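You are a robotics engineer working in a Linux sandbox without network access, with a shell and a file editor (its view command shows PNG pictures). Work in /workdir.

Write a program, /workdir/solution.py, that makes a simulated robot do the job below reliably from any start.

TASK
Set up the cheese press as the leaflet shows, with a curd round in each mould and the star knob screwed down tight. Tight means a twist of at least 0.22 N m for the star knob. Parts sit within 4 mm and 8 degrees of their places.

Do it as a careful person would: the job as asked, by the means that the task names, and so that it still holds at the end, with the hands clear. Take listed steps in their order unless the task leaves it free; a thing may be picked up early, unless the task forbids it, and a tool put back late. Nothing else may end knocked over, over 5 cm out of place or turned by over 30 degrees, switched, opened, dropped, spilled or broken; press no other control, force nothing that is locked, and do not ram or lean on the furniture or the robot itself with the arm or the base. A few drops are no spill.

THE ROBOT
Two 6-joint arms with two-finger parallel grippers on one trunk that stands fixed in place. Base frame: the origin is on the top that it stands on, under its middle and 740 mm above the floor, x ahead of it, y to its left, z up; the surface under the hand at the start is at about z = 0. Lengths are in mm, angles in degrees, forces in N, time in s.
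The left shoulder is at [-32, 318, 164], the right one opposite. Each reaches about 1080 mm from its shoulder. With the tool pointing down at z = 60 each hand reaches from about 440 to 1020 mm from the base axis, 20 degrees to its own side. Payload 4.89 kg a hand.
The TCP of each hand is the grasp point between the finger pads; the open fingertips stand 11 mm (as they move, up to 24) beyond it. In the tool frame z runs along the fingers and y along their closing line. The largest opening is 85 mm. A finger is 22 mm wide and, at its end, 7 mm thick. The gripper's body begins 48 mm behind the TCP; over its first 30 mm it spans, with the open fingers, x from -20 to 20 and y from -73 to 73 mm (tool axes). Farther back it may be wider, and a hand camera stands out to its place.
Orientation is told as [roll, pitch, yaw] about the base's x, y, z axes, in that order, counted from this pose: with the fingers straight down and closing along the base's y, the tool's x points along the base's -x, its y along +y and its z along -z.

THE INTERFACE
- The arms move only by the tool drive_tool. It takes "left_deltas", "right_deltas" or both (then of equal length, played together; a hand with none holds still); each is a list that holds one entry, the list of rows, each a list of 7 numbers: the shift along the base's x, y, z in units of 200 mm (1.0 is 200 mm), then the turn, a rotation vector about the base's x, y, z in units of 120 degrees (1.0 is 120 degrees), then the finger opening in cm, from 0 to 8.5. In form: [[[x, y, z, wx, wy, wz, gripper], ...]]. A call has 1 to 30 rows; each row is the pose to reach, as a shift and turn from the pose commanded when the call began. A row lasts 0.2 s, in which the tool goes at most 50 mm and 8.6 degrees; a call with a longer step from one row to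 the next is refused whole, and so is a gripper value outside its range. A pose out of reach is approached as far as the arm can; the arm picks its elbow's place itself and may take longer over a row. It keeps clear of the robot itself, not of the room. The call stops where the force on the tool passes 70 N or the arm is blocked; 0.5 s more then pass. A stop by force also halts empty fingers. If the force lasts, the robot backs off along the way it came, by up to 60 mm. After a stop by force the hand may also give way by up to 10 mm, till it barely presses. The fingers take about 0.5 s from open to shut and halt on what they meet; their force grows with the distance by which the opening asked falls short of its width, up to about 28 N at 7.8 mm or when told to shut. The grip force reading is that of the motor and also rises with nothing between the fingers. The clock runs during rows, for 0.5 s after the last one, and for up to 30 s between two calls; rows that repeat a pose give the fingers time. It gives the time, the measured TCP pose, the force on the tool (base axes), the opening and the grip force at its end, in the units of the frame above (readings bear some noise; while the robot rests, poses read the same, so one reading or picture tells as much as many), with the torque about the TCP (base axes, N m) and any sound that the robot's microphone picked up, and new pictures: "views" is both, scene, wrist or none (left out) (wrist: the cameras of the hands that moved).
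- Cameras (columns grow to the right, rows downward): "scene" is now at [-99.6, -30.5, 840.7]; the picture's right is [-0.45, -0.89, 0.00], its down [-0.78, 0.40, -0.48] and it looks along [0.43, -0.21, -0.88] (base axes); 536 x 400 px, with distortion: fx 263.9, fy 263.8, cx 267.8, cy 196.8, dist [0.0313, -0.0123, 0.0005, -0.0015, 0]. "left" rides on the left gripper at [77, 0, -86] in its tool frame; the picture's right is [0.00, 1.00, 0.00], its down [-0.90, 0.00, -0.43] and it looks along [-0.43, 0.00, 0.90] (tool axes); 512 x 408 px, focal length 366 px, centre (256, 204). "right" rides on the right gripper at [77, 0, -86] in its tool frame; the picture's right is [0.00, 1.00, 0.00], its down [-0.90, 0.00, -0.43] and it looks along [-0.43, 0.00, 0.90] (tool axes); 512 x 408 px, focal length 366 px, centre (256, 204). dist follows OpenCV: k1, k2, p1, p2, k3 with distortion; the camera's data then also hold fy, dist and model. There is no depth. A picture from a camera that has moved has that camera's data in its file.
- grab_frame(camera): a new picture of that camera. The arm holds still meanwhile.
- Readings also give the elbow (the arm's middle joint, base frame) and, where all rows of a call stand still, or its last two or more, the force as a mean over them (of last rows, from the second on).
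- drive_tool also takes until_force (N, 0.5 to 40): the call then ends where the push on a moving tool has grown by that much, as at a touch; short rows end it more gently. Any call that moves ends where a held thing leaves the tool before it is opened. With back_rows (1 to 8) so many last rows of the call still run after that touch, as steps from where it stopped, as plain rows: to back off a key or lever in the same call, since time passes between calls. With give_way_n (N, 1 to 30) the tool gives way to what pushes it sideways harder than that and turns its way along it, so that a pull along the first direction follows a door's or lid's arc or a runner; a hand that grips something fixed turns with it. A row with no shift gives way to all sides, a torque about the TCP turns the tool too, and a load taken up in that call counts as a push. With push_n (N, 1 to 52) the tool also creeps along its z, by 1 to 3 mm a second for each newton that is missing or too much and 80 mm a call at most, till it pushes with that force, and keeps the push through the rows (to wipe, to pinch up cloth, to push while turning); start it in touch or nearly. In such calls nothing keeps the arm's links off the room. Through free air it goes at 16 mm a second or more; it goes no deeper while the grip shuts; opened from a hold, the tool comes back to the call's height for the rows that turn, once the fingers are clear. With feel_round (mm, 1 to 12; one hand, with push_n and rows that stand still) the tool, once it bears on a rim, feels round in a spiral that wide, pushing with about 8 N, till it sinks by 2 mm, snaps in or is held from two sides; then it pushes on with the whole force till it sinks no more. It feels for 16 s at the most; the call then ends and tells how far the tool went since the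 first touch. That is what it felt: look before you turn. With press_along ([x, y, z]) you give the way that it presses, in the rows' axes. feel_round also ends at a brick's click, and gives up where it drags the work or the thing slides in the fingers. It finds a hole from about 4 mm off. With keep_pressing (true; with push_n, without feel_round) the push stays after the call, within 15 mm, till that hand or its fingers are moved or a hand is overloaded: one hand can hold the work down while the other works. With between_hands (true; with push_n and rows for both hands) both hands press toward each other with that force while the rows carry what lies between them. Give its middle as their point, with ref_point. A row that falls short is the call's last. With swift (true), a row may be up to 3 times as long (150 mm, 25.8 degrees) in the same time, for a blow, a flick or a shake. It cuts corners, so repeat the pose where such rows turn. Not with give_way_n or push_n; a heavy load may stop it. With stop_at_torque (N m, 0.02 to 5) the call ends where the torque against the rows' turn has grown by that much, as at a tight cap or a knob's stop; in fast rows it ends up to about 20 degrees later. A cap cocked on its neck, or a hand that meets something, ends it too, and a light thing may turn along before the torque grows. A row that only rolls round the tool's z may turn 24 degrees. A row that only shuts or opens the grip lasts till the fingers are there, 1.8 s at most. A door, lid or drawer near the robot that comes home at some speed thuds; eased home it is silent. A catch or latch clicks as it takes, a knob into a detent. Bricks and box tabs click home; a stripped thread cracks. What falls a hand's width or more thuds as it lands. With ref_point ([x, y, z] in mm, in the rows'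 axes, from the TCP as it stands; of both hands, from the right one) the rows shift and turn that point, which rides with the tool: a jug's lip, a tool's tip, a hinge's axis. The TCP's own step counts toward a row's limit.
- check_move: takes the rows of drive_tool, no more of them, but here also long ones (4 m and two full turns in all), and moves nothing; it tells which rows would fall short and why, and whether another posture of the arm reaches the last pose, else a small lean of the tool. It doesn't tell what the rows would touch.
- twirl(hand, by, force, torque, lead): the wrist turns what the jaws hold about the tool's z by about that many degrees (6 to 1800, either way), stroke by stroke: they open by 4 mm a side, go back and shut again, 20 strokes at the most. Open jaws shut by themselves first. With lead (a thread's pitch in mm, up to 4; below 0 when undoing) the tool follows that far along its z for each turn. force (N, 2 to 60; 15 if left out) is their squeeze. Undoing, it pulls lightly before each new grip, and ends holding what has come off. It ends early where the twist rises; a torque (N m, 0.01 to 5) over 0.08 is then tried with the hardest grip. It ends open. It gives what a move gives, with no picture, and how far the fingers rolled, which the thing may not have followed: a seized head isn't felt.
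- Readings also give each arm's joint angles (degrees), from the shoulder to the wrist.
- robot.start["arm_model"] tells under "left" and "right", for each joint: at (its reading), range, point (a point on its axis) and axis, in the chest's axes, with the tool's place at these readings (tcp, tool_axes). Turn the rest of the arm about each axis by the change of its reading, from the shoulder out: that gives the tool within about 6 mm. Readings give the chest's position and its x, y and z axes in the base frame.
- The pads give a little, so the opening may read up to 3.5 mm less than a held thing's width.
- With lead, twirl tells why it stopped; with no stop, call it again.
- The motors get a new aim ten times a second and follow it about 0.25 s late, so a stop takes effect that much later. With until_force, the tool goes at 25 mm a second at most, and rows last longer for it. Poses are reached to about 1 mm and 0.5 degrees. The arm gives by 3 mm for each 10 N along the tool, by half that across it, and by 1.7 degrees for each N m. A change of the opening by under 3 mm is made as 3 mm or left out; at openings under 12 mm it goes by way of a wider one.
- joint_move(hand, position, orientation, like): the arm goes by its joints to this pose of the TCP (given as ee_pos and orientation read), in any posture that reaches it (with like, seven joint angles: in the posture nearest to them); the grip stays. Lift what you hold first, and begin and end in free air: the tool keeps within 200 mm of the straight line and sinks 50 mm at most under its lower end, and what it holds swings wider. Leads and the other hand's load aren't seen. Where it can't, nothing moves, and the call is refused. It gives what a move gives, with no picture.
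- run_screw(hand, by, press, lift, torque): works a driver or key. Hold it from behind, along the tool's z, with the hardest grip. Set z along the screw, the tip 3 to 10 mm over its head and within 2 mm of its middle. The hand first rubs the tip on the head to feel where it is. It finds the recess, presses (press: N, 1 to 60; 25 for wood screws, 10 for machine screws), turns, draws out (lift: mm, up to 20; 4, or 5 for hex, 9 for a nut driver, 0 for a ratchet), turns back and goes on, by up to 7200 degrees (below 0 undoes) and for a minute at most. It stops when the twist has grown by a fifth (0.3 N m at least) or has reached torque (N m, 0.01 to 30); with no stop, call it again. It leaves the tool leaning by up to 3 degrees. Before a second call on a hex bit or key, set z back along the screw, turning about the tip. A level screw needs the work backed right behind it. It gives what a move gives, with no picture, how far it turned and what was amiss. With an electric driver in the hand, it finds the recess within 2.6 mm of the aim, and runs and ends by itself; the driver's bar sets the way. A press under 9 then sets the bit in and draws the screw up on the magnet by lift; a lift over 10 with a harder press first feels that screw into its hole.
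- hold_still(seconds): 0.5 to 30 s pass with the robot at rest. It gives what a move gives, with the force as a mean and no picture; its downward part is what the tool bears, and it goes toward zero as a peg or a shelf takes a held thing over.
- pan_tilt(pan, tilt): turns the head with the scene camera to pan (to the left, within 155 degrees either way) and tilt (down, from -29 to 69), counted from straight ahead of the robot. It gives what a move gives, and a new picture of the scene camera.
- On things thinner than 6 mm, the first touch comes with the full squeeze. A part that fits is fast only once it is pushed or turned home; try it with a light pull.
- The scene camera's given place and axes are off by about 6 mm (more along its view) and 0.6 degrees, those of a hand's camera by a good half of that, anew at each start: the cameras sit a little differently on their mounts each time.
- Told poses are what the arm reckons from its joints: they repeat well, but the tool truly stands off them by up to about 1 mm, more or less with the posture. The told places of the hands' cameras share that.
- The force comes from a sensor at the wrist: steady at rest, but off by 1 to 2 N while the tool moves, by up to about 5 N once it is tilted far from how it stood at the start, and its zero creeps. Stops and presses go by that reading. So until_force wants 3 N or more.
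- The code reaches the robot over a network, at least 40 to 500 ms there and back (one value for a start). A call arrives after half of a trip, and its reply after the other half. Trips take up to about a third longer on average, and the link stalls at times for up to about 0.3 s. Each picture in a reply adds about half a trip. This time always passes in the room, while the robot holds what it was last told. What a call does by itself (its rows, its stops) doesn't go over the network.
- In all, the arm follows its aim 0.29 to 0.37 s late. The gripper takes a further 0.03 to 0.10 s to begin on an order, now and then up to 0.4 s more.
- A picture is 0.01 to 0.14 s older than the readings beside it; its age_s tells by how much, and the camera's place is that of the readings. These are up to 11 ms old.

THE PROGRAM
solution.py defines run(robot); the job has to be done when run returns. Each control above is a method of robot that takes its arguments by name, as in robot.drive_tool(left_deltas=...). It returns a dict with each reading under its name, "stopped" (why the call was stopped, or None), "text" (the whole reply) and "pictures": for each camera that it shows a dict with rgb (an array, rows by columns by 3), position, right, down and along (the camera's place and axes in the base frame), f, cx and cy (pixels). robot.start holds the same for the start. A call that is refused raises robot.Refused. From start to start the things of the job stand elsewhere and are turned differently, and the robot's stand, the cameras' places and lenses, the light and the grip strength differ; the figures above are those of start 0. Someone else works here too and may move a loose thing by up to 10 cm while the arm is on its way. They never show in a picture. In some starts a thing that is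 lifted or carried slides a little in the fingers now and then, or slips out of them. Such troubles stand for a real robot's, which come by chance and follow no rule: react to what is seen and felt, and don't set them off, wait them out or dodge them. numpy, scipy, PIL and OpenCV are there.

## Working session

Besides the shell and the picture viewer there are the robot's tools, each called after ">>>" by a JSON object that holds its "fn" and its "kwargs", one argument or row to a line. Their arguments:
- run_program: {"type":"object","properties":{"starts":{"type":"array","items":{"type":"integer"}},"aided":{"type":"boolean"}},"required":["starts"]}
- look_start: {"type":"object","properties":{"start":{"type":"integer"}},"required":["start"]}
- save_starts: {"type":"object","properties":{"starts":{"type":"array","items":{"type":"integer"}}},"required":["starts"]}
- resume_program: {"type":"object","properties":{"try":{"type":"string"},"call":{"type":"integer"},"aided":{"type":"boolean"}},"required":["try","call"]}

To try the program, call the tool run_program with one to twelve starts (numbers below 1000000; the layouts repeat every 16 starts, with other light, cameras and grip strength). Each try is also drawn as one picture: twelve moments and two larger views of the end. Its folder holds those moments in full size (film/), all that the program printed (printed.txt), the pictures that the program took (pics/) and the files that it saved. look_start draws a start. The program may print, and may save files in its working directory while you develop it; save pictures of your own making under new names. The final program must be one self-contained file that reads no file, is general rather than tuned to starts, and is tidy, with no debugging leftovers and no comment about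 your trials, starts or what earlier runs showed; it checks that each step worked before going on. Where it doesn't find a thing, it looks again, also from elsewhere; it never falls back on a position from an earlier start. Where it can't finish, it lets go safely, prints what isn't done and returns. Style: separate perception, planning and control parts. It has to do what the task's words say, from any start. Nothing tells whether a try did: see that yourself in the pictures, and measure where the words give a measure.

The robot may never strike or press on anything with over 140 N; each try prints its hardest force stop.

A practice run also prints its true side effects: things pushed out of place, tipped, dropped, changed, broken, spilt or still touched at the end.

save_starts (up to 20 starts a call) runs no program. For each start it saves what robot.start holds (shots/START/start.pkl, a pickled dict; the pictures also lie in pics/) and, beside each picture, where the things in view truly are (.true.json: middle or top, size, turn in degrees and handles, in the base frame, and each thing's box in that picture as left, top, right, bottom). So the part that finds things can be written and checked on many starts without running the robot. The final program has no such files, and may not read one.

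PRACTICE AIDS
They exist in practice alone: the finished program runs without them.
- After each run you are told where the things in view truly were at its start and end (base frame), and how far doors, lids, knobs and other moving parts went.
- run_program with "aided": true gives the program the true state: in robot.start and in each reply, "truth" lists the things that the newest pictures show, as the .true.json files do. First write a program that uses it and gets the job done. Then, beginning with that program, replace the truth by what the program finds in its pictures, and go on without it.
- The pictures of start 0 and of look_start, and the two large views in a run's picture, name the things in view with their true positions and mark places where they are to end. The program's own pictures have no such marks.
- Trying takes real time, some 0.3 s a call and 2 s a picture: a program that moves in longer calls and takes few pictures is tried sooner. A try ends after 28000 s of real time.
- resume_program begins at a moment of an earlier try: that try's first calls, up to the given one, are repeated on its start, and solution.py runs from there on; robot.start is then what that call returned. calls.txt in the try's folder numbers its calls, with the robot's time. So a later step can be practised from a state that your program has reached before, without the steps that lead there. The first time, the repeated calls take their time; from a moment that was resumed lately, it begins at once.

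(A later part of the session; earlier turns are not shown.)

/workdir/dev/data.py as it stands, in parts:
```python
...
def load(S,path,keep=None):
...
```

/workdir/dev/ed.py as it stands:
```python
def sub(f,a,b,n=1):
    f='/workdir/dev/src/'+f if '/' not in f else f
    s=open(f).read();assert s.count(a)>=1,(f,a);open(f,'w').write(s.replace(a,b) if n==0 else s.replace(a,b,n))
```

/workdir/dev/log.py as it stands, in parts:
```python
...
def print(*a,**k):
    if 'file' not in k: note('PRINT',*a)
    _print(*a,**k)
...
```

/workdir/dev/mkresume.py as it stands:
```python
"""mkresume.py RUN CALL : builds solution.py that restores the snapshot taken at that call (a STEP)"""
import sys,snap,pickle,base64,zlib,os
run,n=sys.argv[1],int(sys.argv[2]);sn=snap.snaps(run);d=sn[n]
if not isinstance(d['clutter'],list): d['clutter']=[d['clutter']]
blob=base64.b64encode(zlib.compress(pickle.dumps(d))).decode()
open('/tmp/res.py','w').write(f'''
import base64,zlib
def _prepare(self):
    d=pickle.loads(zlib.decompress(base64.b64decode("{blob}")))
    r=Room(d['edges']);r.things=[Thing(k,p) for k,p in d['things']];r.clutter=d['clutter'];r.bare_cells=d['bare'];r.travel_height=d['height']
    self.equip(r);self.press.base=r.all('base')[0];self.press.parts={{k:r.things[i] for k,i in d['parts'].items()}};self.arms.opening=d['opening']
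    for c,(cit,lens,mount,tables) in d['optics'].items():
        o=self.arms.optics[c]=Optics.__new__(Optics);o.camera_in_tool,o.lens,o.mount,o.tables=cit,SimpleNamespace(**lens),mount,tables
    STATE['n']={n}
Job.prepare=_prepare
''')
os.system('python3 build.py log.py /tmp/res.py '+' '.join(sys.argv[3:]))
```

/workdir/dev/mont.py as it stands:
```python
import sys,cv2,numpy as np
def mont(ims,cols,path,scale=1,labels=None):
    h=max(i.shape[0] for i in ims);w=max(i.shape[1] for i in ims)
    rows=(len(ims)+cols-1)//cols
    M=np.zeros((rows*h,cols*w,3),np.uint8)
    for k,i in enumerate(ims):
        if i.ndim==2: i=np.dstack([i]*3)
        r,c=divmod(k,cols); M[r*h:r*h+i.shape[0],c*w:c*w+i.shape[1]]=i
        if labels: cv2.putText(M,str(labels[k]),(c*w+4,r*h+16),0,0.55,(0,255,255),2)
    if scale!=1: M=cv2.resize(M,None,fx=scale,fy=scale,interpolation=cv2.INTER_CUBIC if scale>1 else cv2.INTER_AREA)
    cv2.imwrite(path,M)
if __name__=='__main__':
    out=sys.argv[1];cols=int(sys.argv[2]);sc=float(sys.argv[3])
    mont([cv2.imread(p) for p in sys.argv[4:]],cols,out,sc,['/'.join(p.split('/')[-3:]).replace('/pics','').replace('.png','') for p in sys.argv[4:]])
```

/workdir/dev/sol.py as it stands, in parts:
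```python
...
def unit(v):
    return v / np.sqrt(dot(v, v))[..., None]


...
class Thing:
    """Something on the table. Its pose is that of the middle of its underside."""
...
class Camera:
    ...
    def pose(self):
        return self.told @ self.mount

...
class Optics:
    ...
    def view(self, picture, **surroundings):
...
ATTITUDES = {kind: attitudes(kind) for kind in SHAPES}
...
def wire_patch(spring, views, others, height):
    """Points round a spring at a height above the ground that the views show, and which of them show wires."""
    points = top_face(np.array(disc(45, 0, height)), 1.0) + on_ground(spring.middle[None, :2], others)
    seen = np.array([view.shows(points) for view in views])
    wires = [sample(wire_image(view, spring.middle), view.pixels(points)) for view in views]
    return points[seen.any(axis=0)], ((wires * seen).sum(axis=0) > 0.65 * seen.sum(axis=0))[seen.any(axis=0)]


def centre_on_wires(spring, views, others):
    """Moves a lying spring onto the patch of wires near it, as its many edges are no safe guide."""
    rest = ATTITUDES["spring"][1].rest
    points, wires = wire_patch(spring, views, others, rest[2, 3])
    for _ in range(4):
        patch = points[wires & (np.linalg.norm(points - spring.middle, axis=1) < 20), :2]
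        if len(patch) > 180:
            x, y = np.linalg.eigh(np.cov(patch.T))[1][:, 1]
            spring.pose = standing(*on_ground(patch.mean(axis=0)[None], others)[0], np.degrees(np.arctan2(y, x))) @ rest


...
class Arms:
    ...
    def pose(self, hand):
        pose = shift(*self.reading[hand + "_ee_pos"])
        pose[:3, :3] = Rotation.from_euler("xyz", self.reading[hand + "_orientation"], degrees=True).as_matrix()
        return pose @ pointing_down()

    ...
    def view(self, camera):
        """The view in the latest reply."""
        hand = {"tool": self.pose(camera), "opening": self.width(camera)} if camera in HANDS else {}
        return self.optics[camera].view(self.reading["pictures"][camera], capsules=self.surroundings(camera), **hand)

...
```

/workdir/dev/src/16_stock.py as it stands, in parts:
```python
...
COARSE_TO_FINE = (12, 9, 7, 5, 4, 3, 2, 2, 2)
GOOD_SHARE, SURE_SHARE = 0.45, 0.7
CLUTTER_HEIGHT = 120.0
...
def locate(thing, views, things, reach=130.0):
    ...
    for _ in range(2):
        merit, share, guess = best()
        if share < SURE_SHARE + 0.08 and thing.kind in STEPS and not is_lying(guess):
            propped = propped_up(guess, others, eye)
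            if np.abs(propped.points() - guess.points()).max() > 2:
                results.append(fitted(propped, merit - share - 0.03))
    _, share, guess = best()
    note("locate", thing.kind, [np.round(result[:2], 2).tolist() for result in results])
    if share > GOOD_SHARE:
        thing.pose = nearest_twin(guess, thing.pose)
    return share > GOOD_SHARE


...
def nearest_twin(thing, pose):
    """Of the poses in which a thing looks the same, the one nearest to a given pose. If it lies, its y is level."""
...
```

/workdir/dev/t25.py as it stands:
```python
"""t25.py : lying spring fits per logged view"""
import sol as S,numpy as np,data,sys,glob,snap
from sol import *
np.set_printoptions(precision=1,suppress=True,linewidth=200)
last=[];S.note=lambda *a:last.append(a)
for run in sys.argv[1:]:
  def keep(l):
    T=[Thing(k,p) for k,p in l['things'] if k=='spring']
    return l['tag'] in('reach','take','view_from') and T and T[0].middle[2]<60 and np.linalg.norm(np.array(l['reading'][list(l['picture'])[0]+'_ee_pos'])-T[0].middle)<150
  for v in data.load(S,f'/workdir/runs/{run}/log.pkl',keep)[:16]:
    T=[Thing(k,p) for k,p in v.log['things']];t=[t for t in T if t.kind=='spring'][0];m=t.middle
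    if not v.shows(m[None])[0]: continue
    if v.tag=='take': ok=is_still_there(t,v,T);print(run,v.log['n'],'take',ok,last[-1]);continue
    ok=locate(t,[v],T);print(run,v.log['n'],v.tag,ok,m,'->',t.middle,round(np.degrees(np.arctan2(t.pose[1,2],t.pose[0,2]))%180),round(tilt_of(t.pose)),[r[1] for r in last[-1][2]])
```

```bash
cd /workdir/dev; python3 - <<'E'
from ed import sub
sub('src/16_stock.py','''    if share > GOOD_SHARE:
        thing.pose = nearest_twin(guess, thing.pose)
    return share > GOOD_SHARE
''','''    if share < (GOOD_SPRING_SHARE if thing.kind == "spring" else GOOD_SHARE):
        return False
    thing.pose = nearest_twin(guess, thing.pose)
    return True
''')
sub('src/16_stock.py','GOOD_SHARE, SURE_SHARE = 0.45, 0.7','GOOD_SPRING_SHARE, GOOD_SHARE, SURE_SHARE = 0.38, 0.45, 0.7')
E
cat ed.py; cat n.sh; python3 mkresume.py 041_start46 248; grep -n "" ../runs/041_start46/calls.txt | sed -n 245,252p
```

```text
def sub(f,a,b,n=1):
    f='/workdir/dev/src/'+f if '/' not in f else f
    s=open(f).read();assert s.count(a)>=1,(f,a);open(f,'w').write(s.replace(a,b) if n==0 else s.replace(a,b,n))
#!/bin/bash
# n.sh run_dir [from-pattern]
sed -n "/${2:-.}/,\$p" /workdir/runs/$1/notes.txt | sed 's/stopped in row \([0-9]*\) ([a-z]* hand): the force on the tool changed by as much as was asked/FS\1/; s/; the commanded pose now.*//; s/np.float64//g; s/array//g; s/  */ /g; s/\[ /[/g' | grep -v "feel {'until_force'.*[0-9] *$" | cut -c1-${3:-200}
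245:245 507.0 s drive_tool
246:246 508.1 s drive_tool
247:247 510.0 s drive_tool
248:248 510.1 s grab_frame
249:249 517.4 s drive_tool
250:250 517.4 s grab_frame
251:251 523.8 s drive_tool
252:252 523.9 s grab_frame
```

```bash
cd /workdir/dev; cat src/30_grasp.py src/32_press.py
```

```text
# =============================================================================
# PLANNING: grasps, and the ways to and from them
# =============================================================================

def grip_rule(width, pinch, lowest, approaches, hold, release, most_tilt, sites=((0, 0, 0, 0),)):
    """How a kind is held: its width at the pinch's height, how low the pads go and the openings to use.

    Sites are the x, y and yaw of the hand on the thing, each with a cost.
    """
    return SimpleNamespace(**locals())


PAN_SITES = ([(-32, y, 0, 0) for y in (-44.85, 44.85)] + [(32, y, 0, 8) for y in (-44.85, 44.85)]
             + [(x, 0, 90, 25) for x in (-99.8, 99.8)])
BAR_SITES = [(0, 0, 0, 0), (-30, 0, 0, 14), (-64, 0, 0, 24), (64, 0, 0, 28)]
GRIPS = {"pan": grip_rule(2.3, 15, 5.5, (8,), 0, 8, 15, PAN_SITES),
         "mould": grip_rule(58, 46, 32, (76, 66), 50, 67, 45),
         "curd": grip_rule(48, 42, 36, (68, 57), 43, 57, 15),
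         "follower": grip_rule(24, 28, 14, (42, 32), 14, 36, 45),
         "bar": grip_rule(34, 12, 6, (48, 41), 24, 44, 45, BAR_SITES),
         "spring": grip_rule(19, 21, 8, (34, 26), 11, 29, 45),
         "washer": grip_rule(28, 8, 1.8, (42, 35), 18, 36, 15),
         "knob": grip_rule(45, 16, 4, (62, 54), 35, 56, 30)}
PAD_HALF_WIDTH = 11.0
MOST_LEAN = 45.0
WAY_SHARES = np.array([0.0, 0.07, 0.17, 0.32, 0.52, 0.75, 1.0])
GOOD_MERIT, POOR_MERIT = 52.0, 5.0
RUN_UP = 11.0
STRETCHED_ELBOW = 26.0


def grasps(kind, tipped=False):
    """Tool poses in a thing's frame with their tilts and costs, the cheapest first. A tipped thing has more."""
    rule, result = GRIPS[kind], []
    ways = [(rule.pinch, rule.pinch - rule.lowest, tilt, tilt) for tilt in range(-rule.most_tilt, rule.most_tilt + 1, 15)]
    if tipped:
        pinch, fallen = rule.pinch if kind == "follower" else SHAPES[kind][:, 6].max() / 2, LYING_TILT[kind]
        below = min(15.0, moved(ATTITUDES[kind][1].rest, pinch * UP)[2] - 1.2)
        leans = {"follower": [-MOST_LEAN], "mould": [-MOST_LEAN, 0.0, MOST_LEAN]}.get(kind, [-MOST_LEAN, 0.0])
        ways += [(pinch, below, side * (fallen + lean), lean) for lean in leans for side in ((1, -1) if lean else (1,))]
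    for pinch, below, tilt, lean in ways:
        depth = (below - PAD_HALF_WIDTH * abs(np.sin(np.radians(lean)))) / np.cos(np.radians(lean))
        for x, y, yaw, cost in rule.sites:
            pose = standing(x, y, pinch, yaw) @ pointing_down(0, tilt) @ shift(z=depth - finger_reach(rule.width))
            result.append(SimpleNamespace(pose=pose, tilt=tilt, cost=cost + 0.6 * abs(tilt)))
    return sorted(result, key=lambda grasp: grasp.cost)


def attitude_on_table(load):
    """How a load is set down: upright, or as near to that as the hand can lean, or else on its side."""
    level = pointing_down() @ load.pose
    lean = np.degrees(np.arctan2(level[0, 2], level[2, 2]))
    if abs(lean) < MOST_LEAN + 3:
        return np.eye(4)
    left = 90.0 if abs(lean) > 82 and load.kind in LYING_TILT else abs(lean) - MOST_LEAN
    return grounded(load.kind, turn(y=np.sign(lean) * left - lean) @ level)


def come_to_rest(kind, pose):
    """A thing as it stands once it has been let go on the table."""
    thing = Thing(kind, pose)
    return thing if is_lying(thing) else Thing(kind, standing(*pose[:2, 3], 0.0, yaw_of(pose)))


def yaws(step):
    return np.array([turn(z=yaw) for yaw in np.arange(0, 360, step)])


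def twins(thing):
    """Turns of a thing's frame that leave it looking the same."""
    turns = yaws(SYMMETRY.get(thing.kind, 15))
    if is_tipped(thing) and thing.kind in REVERSIBLE:
        return np.vstack([turns, end_for_end(thing.kind) @ turns])
    return turns


def exits(end, load, clear_of=None):
    """Straight moves, with their costs, from a grasp into free air. They lie in the plane between the fingers.

    Off a thing that reaches up to a given height, the move is upright.
    """
    *ends, radius = load.capsule()
    rise = max((clear_of or LOW_TRAVEL) + 12 + radius - moved(end, np.array(ends))[:, 2].min(), LOW_TRAVEL + 32 - end[2, 3])
    if clear_of:
        return [(rise * UP, 0.0)]
    closing = end[:3, 1]
    up = unit(UP - closing * closing[2])
    ahead = np.cross(closing, up)
    lean = np.round(np.degrees(np.arctan2(-end[:3, 2] @ ahead, -end[:3, 2] @ up)))
    angles = {0.0, lean, *np.clip([lean - 35, lean + 35], -50, 50)}
    return [(rise / up[2] * (up + np.tan(np.radians(angle)) * ahead), 0.25 * abs(angle)) for angle in angles]


class Planner:
    """Finds which hand can take a thing where, and how."""

    def __init__(self, room):
        self.room = room
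        self.failed = {hand: np.zeros((0, 6)) for hand in HANDS}

    @contextmanager
    def trying(self, hand, way):
        """Holds any trouble that comes up against a way, so that others are preferred afterwards."""
        try:
            yield
        except Trouble:
            self.failed[hand] = np.vstack([self.failed[hand], way.joints[0]])
            raise

    def distrust(self, hand, joints):
        return 16 * (joint_distance(joints, self.failed[hand]) < 120).sum(axis=-1)

    def best_way(self, space, poses, load, openings, near, clear_of=None):
        """The best straight way between free air and the grasp of a load in one of some poses, or None."""
        ends = poses @ inverse(load.pose)
        level = (np.abs(ends[:, 2, 1]) < 0.6) & (ends[:, 2, 2] < -0.65)
        ways = [SimpleNamespace(end=end, out=out, cost=cost + 40 * end[2, 1] ** 2)
                for end in ends[level] for out, cost in exits(end, load, clear_of)]
        if not ways:
            return None
        tools = np.array([[shift(*(share * way.out)) @ way.end for share in WAY_SHARES] for way in ways])
        joints = joint_angles(space.hand, tools).reshape(len(ways), -1, 6)
        rows = np.flatnonzero(within_limits(joints).all(axis=1))
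        if not len(rows):
            return None
        margins = space.way_margins(joints[rows], openings[0], load)
        hopes = margins / 2 + 24 - joint_distance(joints[rows, -1], near) / 150 - [ways[row].cost for row in rows]
        hopes -= (STRETCHED_ELBOW - joints[rows, :, 2].min(axis=1)).clip(0) + 1.5 * (10 - margins).clip(0)
        hopes -= self.distrust(space.hand, joints[rows, :1])
        best = None
        for hope, row in sorted(zip(hopes[margins > 0], rows[margins > 0]), reverse=True):
            for opening, cost in zip(openings, (0, 10)):
                if best and hope - cost <= best.merit:
                    break
                gap = space.hand_gap(tools[row], hand_slabs(GRIPS[load.kind].width, opening))
                if gap > 1.5 and not clear_of:
                    gap = min(gap, 2 * space.load_gap(tools[row, 1:], load))
                merit = hope - cost - 2 * max(0.0, 12 - gap)
                if gap > 1.5 and (best is None or merit > best.merit):
                    best = SimpleNamespace(**vars(ways[row]), joints=joints[row], opening=opening, merit=merit, gap=gap)
        return best

    def pick(self, space, thing, grasp, near):
        """The best way to a grasp on a thing. A tipped follower has to be passed at the width of its disc."""
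        openings = (66, 58) if thing.kind == "follower" and is_tipped(thing) else GRIPS[thing.kind].approaches
        return self.best_way(space, thing.pose @ twins(thing), Thing(thing.kind, inverse(grasp.pose)), openings, near)

    def picks(self, thing, postures, instead_of=None):
        """All ways to take a thing up, the best first."""
        plans = [SimpleNamespace(thing=thing, hand=hand, grasp=grasp, pick=pick, merit=pick.merit - grasp.cost)
                 for hand in HANDS for space in [Space(self.room, hand, [instead_of or thing])]
                 for grasp in grasps(thing.kind, is_tipped(thing)) if (pick := self.pick(space, thing, grasp, postures[hand]))]
        return sorted(plans, key=lambda plan: -plan.merit)

    def place(self, space, load, goal, near):
        return self.best_way(space, goal.poses, load, [GRIPS[load.kind].release], near, goal.clear_of)

    def direct(self, thing, goal, postures, instead_of=None):
        """The best plan to take a thing straight to a goal, or None."""
        spaces, best = [Space(self.room, hand, [instead_of or thing]) for hand in HANDS], None
        for grasp in grasps(thing.kind, is_tipped(thing)):
            if best and best.merit > GOOD_MERIT - grasp.cost + 8 * (grasp.cost == best.grasp.cost):
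                break
            for space in spaces if thing.kind != "knob" or not grasp.tilt else ():
                pick = self.pick(space, thing, grasp, postures[space.hand])
                place = pick and self.place(space, Thing(thing.kind, inverse(grasp.pose)), goal, pick.joints[-1])
                if place and (best is None or pick.merit + place.merit - grasp.cost > best.merit):
                    best = SimpleNamespace(thing=thing, hand=space.hand, grasp=grasp, pick=pick, place=place, goal=goal,
                                           merit=pick.merit + place.merit - grasp.cost)
        return best

    def rests(self, load, hands, without=()):
        """Goals on the bare table with room for a load, the handiest for some hands first."""
        spots, size = at_height(self.room.bare_cells, 0.0), SKINS[load.kind][:, 0].max()
        room = cKDTree(self.room.obstacles(without).data[:, :2]).query(spots[:, :2])[0]
        room = np.minimum(room, self.room.within_edges(spots).min(axis=1) - 30) - size
        reaches = np.array([np.linalg.norm((spots - FOOT[hand])[:, :2], axis=1) for hand in hands])
        costs = (np.abs(reaches - 560) - 180).clip(0).sum(axis=0) + 3 * (70 - room).clip(0)
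        costs += 0.15 * np.linalg.norm(spots - self.room.all("base")[0].pose[:3, 3], axis=1)
        order = np.argsort(costs)
        return [SimpleNamespace(poses=shift(*spot) @ yaws(15) @ attitude_on_table(load), clear_of=None, side=None)
                for spot in spots[order][room[order] > 15][:12]]

    def staged(self, thing, goal, postures):
        """A plan to set a thing down where it is easier to take, or None."""
        spaces = {hand: Space(self.room, hand, [thing]) for hand in HANDS}
        plain = Thing(thing.kind, inverse(grasps(thing.kind)[0].pose))
        takers = [hand for hand in HANDS if self.place(spaces[hand], plain, goal, postures[hand])]
        for plan in self.picks(thing, postures)[:4]:
            hand, load = plan.hand, Thing(thing.kind, inverse(plan.grasp.pose))
            for rest in self.rests(load, {hand, hand if hand in takers else OTHER[hand]}, [thing]):
                place = self.place(spaces[hand], load, rest, plan.pick.joints[-1])
                if place and self.is_handy(come_to_rest(thing.kind, place.end @ load.pose), goal, postures, thing):
                    return SimpleNamespace(**vars(plan), place=place, goal=rest)
        return None

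    def is_handy(self, thing, goal, postures, instead_of):
        """Whether a thing could be taken straight to a goal or, if it lies, be set upright."""
        if is_lying(thing):
            return any(abs(plan.grasp.tilt) < 82 for plan in self.picks(thing, postures, instead_of))
        return self.direct(thing, goal, postures, instead_of) is not None

    def stroke(self, space, thing, heading, length, yaw):
        """The way down behind a thing for shut fingers that then push it some length along a heading, or None."""
        along, points = turn(z=heading)[:3, 0], thing.points()
        start = thing.middle - along * (dot(thing.middle - points, along).max() + RUN_UP + PAD_HALF_WIDTH)
        end = shift(*start[:2], points[:, 2].min() + 3 + finger_reach(0.0)) @ pointing_down(heading + yaw)
        way = SimpleNamespace(end=end, out=(LOW_TRAVEL + 50 - end[2, 3]) * UP, push=(length + RUN_UP) * along, opening=0.0)
        tools = np.array([shift(*(push + share * way.out)) @ end
                          for push in np.linspace(way.push, 0, 4) for share in WAY_SHARES[::2]])
        joints = joint_angles(space.hand, tools)
        if not within_limits(joints).all() or space.way_margins(joints[None], 0.0)[0] < 0:
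            return None
        way.joints, way.gap = joints[-4:], space.hand_gap(tools, hand_slabs(0.0))
        way.merit = min(way.gap, 12.0) - self.distrust(space.hand, way.joints[0])
        return way if way.gap > 1.5 else None

    def pushed(self, thing, goal, postures):
        """A plan to push a thing away from what keeps the fingers from getting round it, or None."""
        spaces = [Space(self.room, hand, [thing]) for hand in HANDS]
        headings = np.arange(0, 360, 90 if SYMMETRY.get(thing.kind) == 180 else 30) + yaw_of(thing.pose)
        for length, heading in lattice([35.0, 60.0, 90.0], headings):
            track = [Thing(thing.kind, shift(*turn(z=heading)[:3, 0] * gone) @ thing.pose) for gone in np.linspace(0, length, 6)]
            gaps = [spaces[0].thing_gap(passing) for passing in track]
            if min(gaps) < min(gaps[0], 5.0) - 2 or self.room.within_edges(track[-1].points()).min() < 30:
                continue
            plans = [SimpleNamespace(thing=thing, hand=space.hand, pick=way, goal=None, merit=way.merit)
                     for space in spaces for yaw in (0, 90, -90) if (way := self.stroke(space, thing, heading, length, yaw))]
            if plans and self.is_handy(track[-1], goal, postures, thing):
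                return max(plans, key=lambda plan: plan.merit)
        return None
# =============================================================================
# PLANNING: what goes where on the press
# =============================================================================

STEPS = ("pan", "mould", "mould", "curd", "curd", "follower", "follower", "bar", "spring", "washer", "knob")
SEAT_HEIGHT = {"pan": 25.0, "mould": 29.0, "curd": 32.5, "follower": 78.5,
               "bar": 112.5, "spring": 128.5, "washer": 158.5, "knob": 167.0}
ENTRY_HEIGHT = {"mould": 37.0, "curd": 85.0, "follower": 85.0}
RELEASE_ABOVE_SEAT = {"curd": 20.5, "knob": 8.0}


class Press:
    """The base and the parts that are on it so far."""

    def __init__(self):
        self.base = None
        self.parts = {}
        self.in_doubt = False

    def sides(self, kind):
        """The free places for a kind: either side of the post, or on it."""
        return [side for side in ((-1, 1) if STEPS.count(kind) == 2 else (0,)) if (kind, side) not in self.parts]

    def guides(self, kind, side):
        """The things that a part has to fit onto or into."""
        if kind == "mould":
            return [self.parts["pan", 0]]
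        if kind in ("curd", "follower"):
            return [self.parts["mould", side]]
        return [self.base] + ([self.parts["follower", -1], self.parts["follower", 1]] if kind == "bar" else [])

    def seat(self, kind, side):
        """The pose in which a part belongs."""
        guides = self.guides(kind, side)
        x, y, _ = moved(guides[0].pose, np.array([side * SEAT_OFFSET * (kind == "mould"), 0.0, 0.0]))
        yaw = yaw_of(self.base.pose)
        if kind == "bar":
            along = guides[2].pose[:2, 3] - guides[1].pose[:2, 3]
            yaw = np.degrees(np.arctan2(along[1], along[0]))
        return standing(x, y, self.base.pose[2, 3] + SEAT_HEIGHT[kind], yaw)

    def goal(self, kind, side):
        """The poses in which the hand may let go of a part."""
        pose = shift(z=RELEASE_ABOVE_SEAT.get(kind, 0.0)) @ self.seat(kind, side)
        return SimpleNamespace(poses=pose @ yaws(180 if kind in ("pan", "bar") else 15), clear_of=POST_TOP, side=side)
```

>>> {"fn": "resume_program", "kwargs": {
  "try": "041_start46",
  "call": 248
}}

```text
start 46: the program ran to its end; ended at 875 s after 90 calls; force stops 0; side effects: none; picture: runs/042_start46/film.png
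truly, at the start (base frame, mm): drip pan middle [206.0, 220.0, 12.0], turned -88.0 degrees; cheese mould middle [437.0, 268.0, 28.0], turned 53.0 degrees; wooden follower middle [449.0, -284.0, 26.0], turned -44.0 degrees; cheese mould middle [49.0, 187.0, 28.0], turned -79.0 degrees; wooden follower middle [422.0, -190.0, 26.0], turned 86.0 degrees; press bar middle [417.0, 26.0, 8.0], turned 34.0 degrees; press spring middle [276.0, -362.0, 9.0], turned 91.0 degrees; thrust washer middle [199.0, -315.0, 11.0], turned 29.0 degrees; star knob middle [28.0, -148.0, 11.0], turned -158.0 degrees; press base middle [234.0, -50.0, 91.0], turned -90.0 degrees; leaflet middle [723.0, -71.0, 133.0], turned -70.0 degrees; drying board middle [333.0, -311.0, 14.0], turned -90.0 degrees
truly, at the end (base frame, mm): drip pan middle [233.0, -51.0, 37.0], turned -90.0 degrees; cheese mould middle [233.0, 1.0, 57.0], turned -126.0 degrees; wooden follower middle [233.0, 1.0, 104.0], turned -28.0 degrees; cheese mould middle [232.0, -103.0, 57.0], turned -89.0 degrees; wooden follower middle [233.0, -102.0, 104.0], turned 102.0 degrees; press bar middle [233.0, -50.0, 120.0], turned 90.0 degrees; press spring middle [233.0, -49.0, 143.0], turned 173.0 degrees; thrust washer middle [233.0, -50.0, 163.0], turned 29.0 degrees; star knob middle [234.0, -50.0, 178.0], turned 38.0 degrees; press base middle [234.0, -50.0, 91.0], turned -90.0 degrees; drying board middle [333.0, -311.0, 14.0], turned -90.0 degrees; cheese slate middle [212.0, -336.0, 3.0], turned -96.0 degrees
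Setback: the spring is not between the fingers.
The press is set up and its knob is tight.
```

```bash
cd /workdir/dev; ./n.sh 042_start46 . 180 | head -70
```

```text
None STEP spring
None plan spring left push [-0. -101. 0.] 2 2
250@520 locate spring [[0.61, 0.61], [0.82, 0.63], [0.82, 0.67], [0.64, 0.56], [0.4, 0.33]]
250@520 hover spring 15.1 [261.8 -363.6 9.7] 90.0
250@520 plan spring left 45.0 0 3 12
252@525 locate spring [[0.63, 0.63], [0.78, 0.68], [0.72, 0.62], [0.3, 0.23], [0.58, 0.52]]
252@525 hover spring 5.4 [259.1 -362.6 9.7] 90.0
252@525 plan spring left 45.0 0 7 21
254@528 locate spring [[0.7, 0.7], [0.76, 0.67], [0.66, 0.58], [0.74, 0.67]]
254@528 hover spring 3.5 [261.3 -361. 9.7] 90.0
257@535 down 0.69 [7.6 5.2 -0. ]
257@535 PRINT Setback: the spring is not between the fingers.
258@537 plan spring right -45.0 0 7 12
258@537 rest left [0. -5. 40. 35. 90. -120.] -84
261@548 locate spring [[0.59, 0.59], [0.79, 0.62], [0.49, 0.37], [0.64, 0.52], [0.34, 0.23]]
261@548 hover spring 3.5 [263.9 -363.1 9.7] 90.0
264@554 down 0.52 [-0.3 0.6 0. ]
265@556 grip {} z 26.7 F [0.3, 1.4, -1.9] T [-0.11, 0.24, 0.24] w 19.5 32.7 
267@558 held [0.74, 0.57, 0.72, 0.54] 4 0.74 [0.7 -0.2 -0.7] [-0. -0. 0.] 19.5
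269@563 held [0.47, 0.55, 0.6, 0.48] 4 0.6 [0.5 0.2 -0.1] [0. 0. -0.] 19.5
269@563 guides [0.54] [([0.6, -0.7, 0. ])]
272@565 held [0.56, 0.5, 0.59, 0.41] 4 0.59 [0.7 0.5 -0.3] [0. 0. -0.] 19.5
274@568 lowered 43.5 10.3
275@568 held [0.63, 0.49, 0.65, 0.51] 4 0.65 [-0.5 -0.1 0.7] [0. 0. -0.] 19.5
276@578 feel_round {'feel_round': 4.0, 'push_n': 8.0, 'press_along': [0, 0, -1]} z 162.2 F [0.2, -1.0, -1.3] T [0.29, 0.22, 0.13] w 19.5 32.7 stopped in row 1 (right hand): it sank
276@578 text: ['the right tool went since the first touch: [-0.3, -1.1, -6.4]', 'stopped in row 1 (right hand): it sank and bears again, or is held from two sides; the commanded po
276@578 lowered 43.5 -41.5
276@578 lowered 10.0 -8.0
277@580 lowered 0.0 2.0
278@581 grip {} z 162.2 F [0.0, -0.9, -2.5] T [0.29, 0.16, 0.08] w 28.8 0.1 
280@582 placed 1 0.68 [-0.1 0.3 -0.2] [0.2 0.1 -0. ] [0.56]
280@582 STEP washer
280@582 plan washer left 0 0 13 60
280@582 rest right [-160. -12. 100. 88. 90. -112.5] -78
285@602 locate washer [[0.75, 0.75]]
285@602 hover washer 1.4 [199.3 -313.3 6.2] 0.0
288@607 down 0.84 [-0.6 0.2 0.2]
289@609 grip {} z 31.9 F [-1.0, 0.0, 0.4] T [0.02, -0.11, 0.02] w 27.3 34.4 
291@610 held [0.89, 0.79, 0.89, 0.79] 4 0.89 [-0.8 -1.3 -0. ] [-0. 0. 0.] 27.3
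293@613 held [0.88, 0.78, 0.88, 0.78] 4 0.88 [0.2 0.2 -0. ] [-0. -0. 0.] 27.3
293@613 guides [0.85] [([-0.2, 0.8, 0.4])]
296@616 held [0.87, 0.76, 0.86, 0.77] 4 0.87 [-0. -0.4 -0. ] [-0. 0. 0.] 27.3
298@619 lowered 13.5 7.4
299@619 held [0.87, 0.76, 0.86, 0.75] 4 0.87 [0.2 -0.1 -0. ] [-0. 0. 0.] 27.3
300@627 feel_round {'feel_round': 4.0, 'push_n': 8.0, 'press_along': [0, 0, -1]} z 185.0 F [1.1, -0.9, 0.1] T [0.01, -0.16, 0.0] w 27.3 34.9 stopped in row 1 (left hand): it sank a
300@627 text: ['the left tool went since the first touch: [-2.1, 0.9, 0.2]', 'stopped in row 1 (left hand): it sank and bears again, or is held from two sides; the commanded pose i
300@627 lowered 13.5 -13.1
300@627 lowered 10.0 -9.6
301@628 lowered 0.0 0.4
302@629 grip {} z 185.0 F [-0.8, -0.2, -0.8] T [0.01, -0.11, 0.01] w 36.3 0.1 
304@630 placed 1 0.87 [-0.7 0.1 0.8] [-0.2 0. -0. ] [0.71]
304@630 STEP knob
304@630 plan knob right 0 0 30 55
304@630 rest left [0. -5. 40. 35. 90. -120.] -83
308@645 locate knob [[0.82, 0.82]]
308@645 hover knob 1.6 [28.3 -148.2 -0.3] 0.0
311@651 down 0.71 [-0.9 -0.4 0. ]
312@652 grip {} z 25.9 F [0.4, 0.0, 0.8] T [-0.03, 0.05, 0.01] w 45.3 38.5 
314@654 held [0.69, 0.69, 0.69, 0.7] 4 0.7 [-0.8 0.4 0.2] [-0.3 1.5 0.6] 45.3
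316@656 held [0.72, 0.62, 0.72, 0.62] 4 0.72 [0.3 -0.2 -0. ] [-0. -0. 0.1] 45.3
316@656 guides [0.77] [([0.9, -0.8, -0. ])]
319@659 held [0.7, 0.63, 0.7, 0.63] 4 0.7 [-0.1 -0.1 -0. ] [-0. -0. 0.1] 45.3
321@662 lowered 8.0 3.9
322@662 held [0.71, 0.63, 0.71, 0.62] 4 0.71 [-0. 0.2 -0. ] [-0. -0. -0.1] 45.3
323@668 feel_round {'feel_round': 4.0, 'push_n': 8.0, 'press_along': [0, 0, -1]} z 202.3 F [1.6, -0.9, 1.0] T [0.03, 0.16, 0.03] w 45.3 38.4 stopped in row 1 (right hand): it sank 
323@668 text: ['the right tool went since the first touch: [-1.8, -0.3, -2.9]', 'stopped in row 1 (right hand): it sank and bears again, or is held from two sides; the commanded po
324@669 lowered 8.0 0.9
325@670 lowered 8.0 0.9
326@692 twirl {'hand': 'right', 'by': 360, 'force': 25, 'torque': 0.35, 'lead': 1.5} [234.2, -49.4, 200.8] [0.5, 1.0, -14.5] ['fingers rolled: 360.0', 'strokes: 3']
328@762 twirl {'hand': 'right', 'by': 1800, 'force': 25, 'torque': 0.35, 'lead': 1.5} [233.9, -49.6, 197.1] [0.5, 0.2, -104.7] ['fingers rolled: 990.0', 'strokes: 7']
```

```bash
cd /workdir/dev; cat ov.py | head -40; python3 ov.py 042_start46 spring 250 254 257 264 2>&1 | tail -5
```

```text
"""ov.py run n1 n2 ... : overlays of the held/nearest thing in logged pictures"""
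import sol as S,numpy as np,cv2,data,show,sys
from mont import mont
run=sys.argv[1];ns=[int(a) for a in sys.argv[3:]];kind=sys.argv[2]
V=data.load(S,f'/workdir/runs/{run}/log.pkl',lambda l:l['n'] in ns);ims=[]
for v in V:
    T=[S.Thing(k,p) for k,p in v.log['things']]
    L=[S.Thing(k,v.tool@p) for h,(k,p) in v.log['load'].items() if h==v.cam]
    C=[t for t in T+L if t.kind==kind];t=min(C,key=lambda t:np.linalg.norm(t.pose[:3,3]-v.tool[:3,3]))
    ims.append(show.overlay(S,v,[t],T+L,size=480,pad=25))
mont(ims,3,'../view/a.png',1.0)
```

View /workdir/view/a.png

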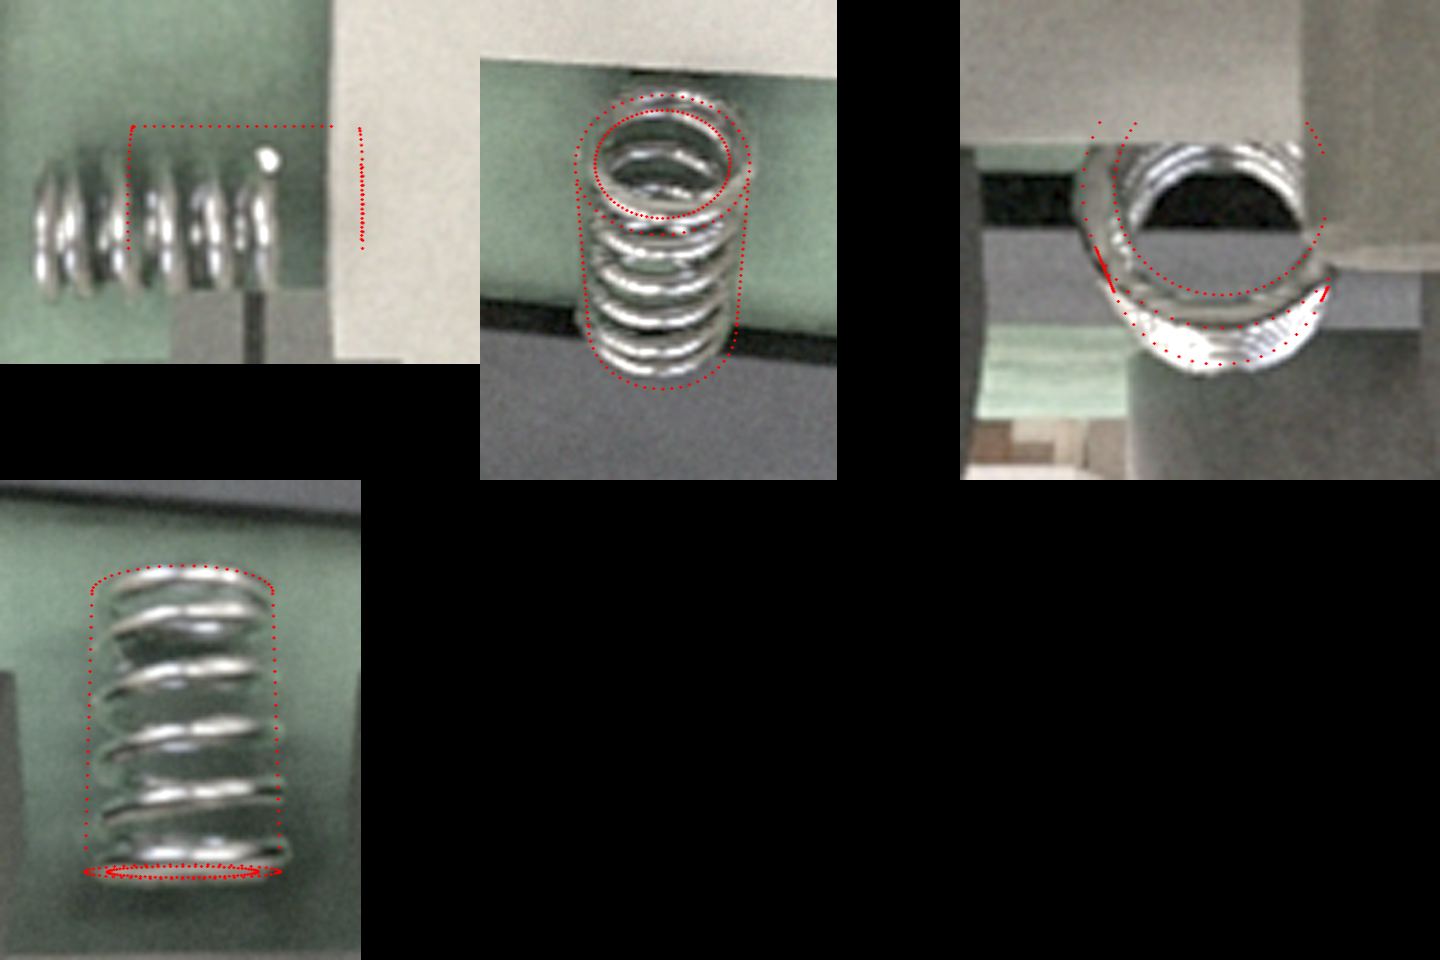

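```bash
cd /workdir/dev; export OMP_NUM_THREADS=1 OPENBLAS_NUM_THREADS=1; python3 - <<'E'
from ed import sub
sub('src/16_stock.py','''    rest = ATTITUDES["spring"][1].rest
    points, wires = wire_patch(spring, views, others, rest[2, 3])
''','''    rest = ATTITUDES["spring"][1].rest
    views = [view for view in views if unit(view.pose[:3, 3] - spring.middle)[2] > 0.55]
    if not views:
        return
    points, wires = wire_patch(spring, views, others, rest[2, 3])
''')
E
python3 build.py -o sol.py; python3 - <<'E'
import sol as S,numpy as np,data
from sol import *
for v in data.load(S,'/workdir/runs/042_start46/log.pkl',lambda l:l['n'] in (250,252,254,257,261,264)):
    T=[Thing(k,p) for k,p in v.log['things']];t=[t for t in T if t.kind=='spring'][0]
    print(v.log['n'],unit(v.pose[:3,3]-t.middle))
E
timeout 550 python3 t25.py 042_start46 037_start35 2>&1 | cut -c1-220
```

```text
250 [0.00675332 0.4898138  0.87180091]
252 [0.74588649 0.19908502 0.6356245 ]
254 [0.77009592 0.06448622 0.63466039]
257 [0.98696788 0.0019488  0.16090559]
261 [ 0.10535429 -0.00266432  0.99443118]
264 [ 0.18418163 -0.00436483  0.98288253]
042_start46 250 reach True [ 287.5 -357.5    9.7] -> [ 275.8 -360.     9.7] 15 90 [0.61, 0.63, 0.67, 0.56, 0.33]
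042_start46 252 reach True [ 275.8 -360.     9.7] -> [ 273.5 -361.4    9.7] 5 90 [0.63, 0.68, 0.62, 0.23, 0.52]
042_start46 254 reach True [ 273.5 -361.4    9.7] -> [ 275.8 -361.     9.7] 180 90 [0.7, 0.67, 0.58, 0.67]
042_start46 257 take False ('down', np.float64(0.69), array([-7. ,  0. ,  0.1]))
042_start46 261 reach True [ 275.8 -361.     9.7] -> [ 278.4 -363.3    9.7] 179 90 [0.59, 0.62, 0.37, 0.52, 0.23]
042_start46 264 take True ('down', np.float64(0.52), array([-0.3,  0.6,  0. ]))
037_start35 314 reach True [ 400.  -425.     9.7] -> [ 399.3 -426.6    9.7] 56 90 [0.69, 0.6, 0.65, 0.65, 0.48]
037_start35 319 view_from True [ 403.8 -432.4    7.9] -> [ 400.5 -426.3    9.7] 48 90 [0.64, 0.65, 0.59, 0.4, 0.49]
037_start35 321 view_from True [ 403.8 -432.4    7.9] -> [ 400.2 -426.8    9.7] 48 90 [0.75, 0.67, 0.53, 0.62, 0.45]
037_start35 323 view_from True [ 399.2 -428.     8.4] -> [ 400.5 -426.8    9.7] 49 90 [0.69, 0.7, 0.52, 0.42, 0.28]
037_start35 325 view_from True [ 399.2 -428.     8.4] -> [ 400.7 -426.1    9.7] 47 90 [0.65, 0.63, 0.5, 0.37, 0.31]
037_start35 331 reach True [ 399.4 -427.9    9.3] -> [ 400.5 -427.3    9.7] 51 90 [0.77, 0.34, 0.72, 0.39, 0.66]
037_start35 334 take True ('down', np.float64(0.72), array([0.4, 0.6, 0.7]))
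```

```bash
cd /workdir/dev; ./n.sh 041_start40 . 170 | grep -n -i -B12 -A8 "does not go in" | head -90
```

```text
27-101@257 guides [0.89] [([-0.1, 1.2, -0.2])]
28-105@267 held [0.61, 0.59, 0.59, 0.61] 4 0.61 [-0.6 -0.1 0.7] [0.1 -0.9 0. ] 57.3
29-107@270 lowered 0.0 4.9
30-108@270 held [0.7, 0.6, 0.7, 0.6] 4 0.7 [0.1 0.1 0. ] [0. -0. 0.] 57.3
31-109@288 feel_round {'feel_round': 4.0, 'push_n': 8.0, 'press_along': [0, 0, -1]} z 84.8 F [0.1, -0.1, 5.1] T [-0.15, -0.27, 0.0] w 57.3 34.2 
32-109@288 text: ['the left tool went since the first touch: [0.1, -2.0, -0.8]']
33-110@290 lowered 0.0 4.2
34-111@290 held [0.6, 0.57, 0.6, 0.56] 4 0.6 [0.3 -0.3 0. ] [0. -0.1 -0. ] 57.3
35-112@308 feel_round {'feel_round': 4.0, 'push_n': 8.0, 'press_along': [0, 0, -1]} z 85.2 F [-2.7, 4.5, 6.8] T [0.24, -0.01, 0.02] w 57.3 34.7 
36-112@308 text: ['the left tool went since the first touch: [1.7, -0.1, 0.0]']
37-113@309 lowered 0.0 4.2
38-114@309 held [0.6, 0.53, 0.64, 0.56] 4 0.64 [0.1 0.3 0. ] [0. -0.1 0. ] 57.3
39:114@309 PRINT Setback: the mould does not go in.
40-116@312 held [0.61, 0.56, 0.63, 0.54] 4 0.63 [-0.4 -0.2 0. ] [-0. -0.1 -0. ] 57.3
41-118@317 held [0.39, 0.34, 0.61, 0.58] 4 0.61 [-0.5 1.4 0. ] [-0. -0.1 -0. ] 57.3
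42-118@317 guides [0.87] [([0.9, -0.5, 0.2])]
43-122@327 held [0.67, 0.55, 0.67, 0.63] 4 0.67 [-0.7 -0.1 0. ] [-0. -0.1 -0. ] 57.3
44-124@330 lowered 0.0 8.1
45-125@330 held [0.62, 0.53, 0.62, 0.6] 4 0.62 [-0.2 0. 0. ] [-0. -0.1 -0. ] 57.3
46-126@348 feel_round {'feel_round': 4.0, 'push_n': 8.0, 'press_along': [0, 0, -1]} z 84.6 F [-1.8, -1.5, 7.7] T [0.13, 0.24, 0.05] w 57.3 34.4 
47-126@348 text: ['the left tool went since the first touch: [-3.2, 3.4, -0.4]']
```

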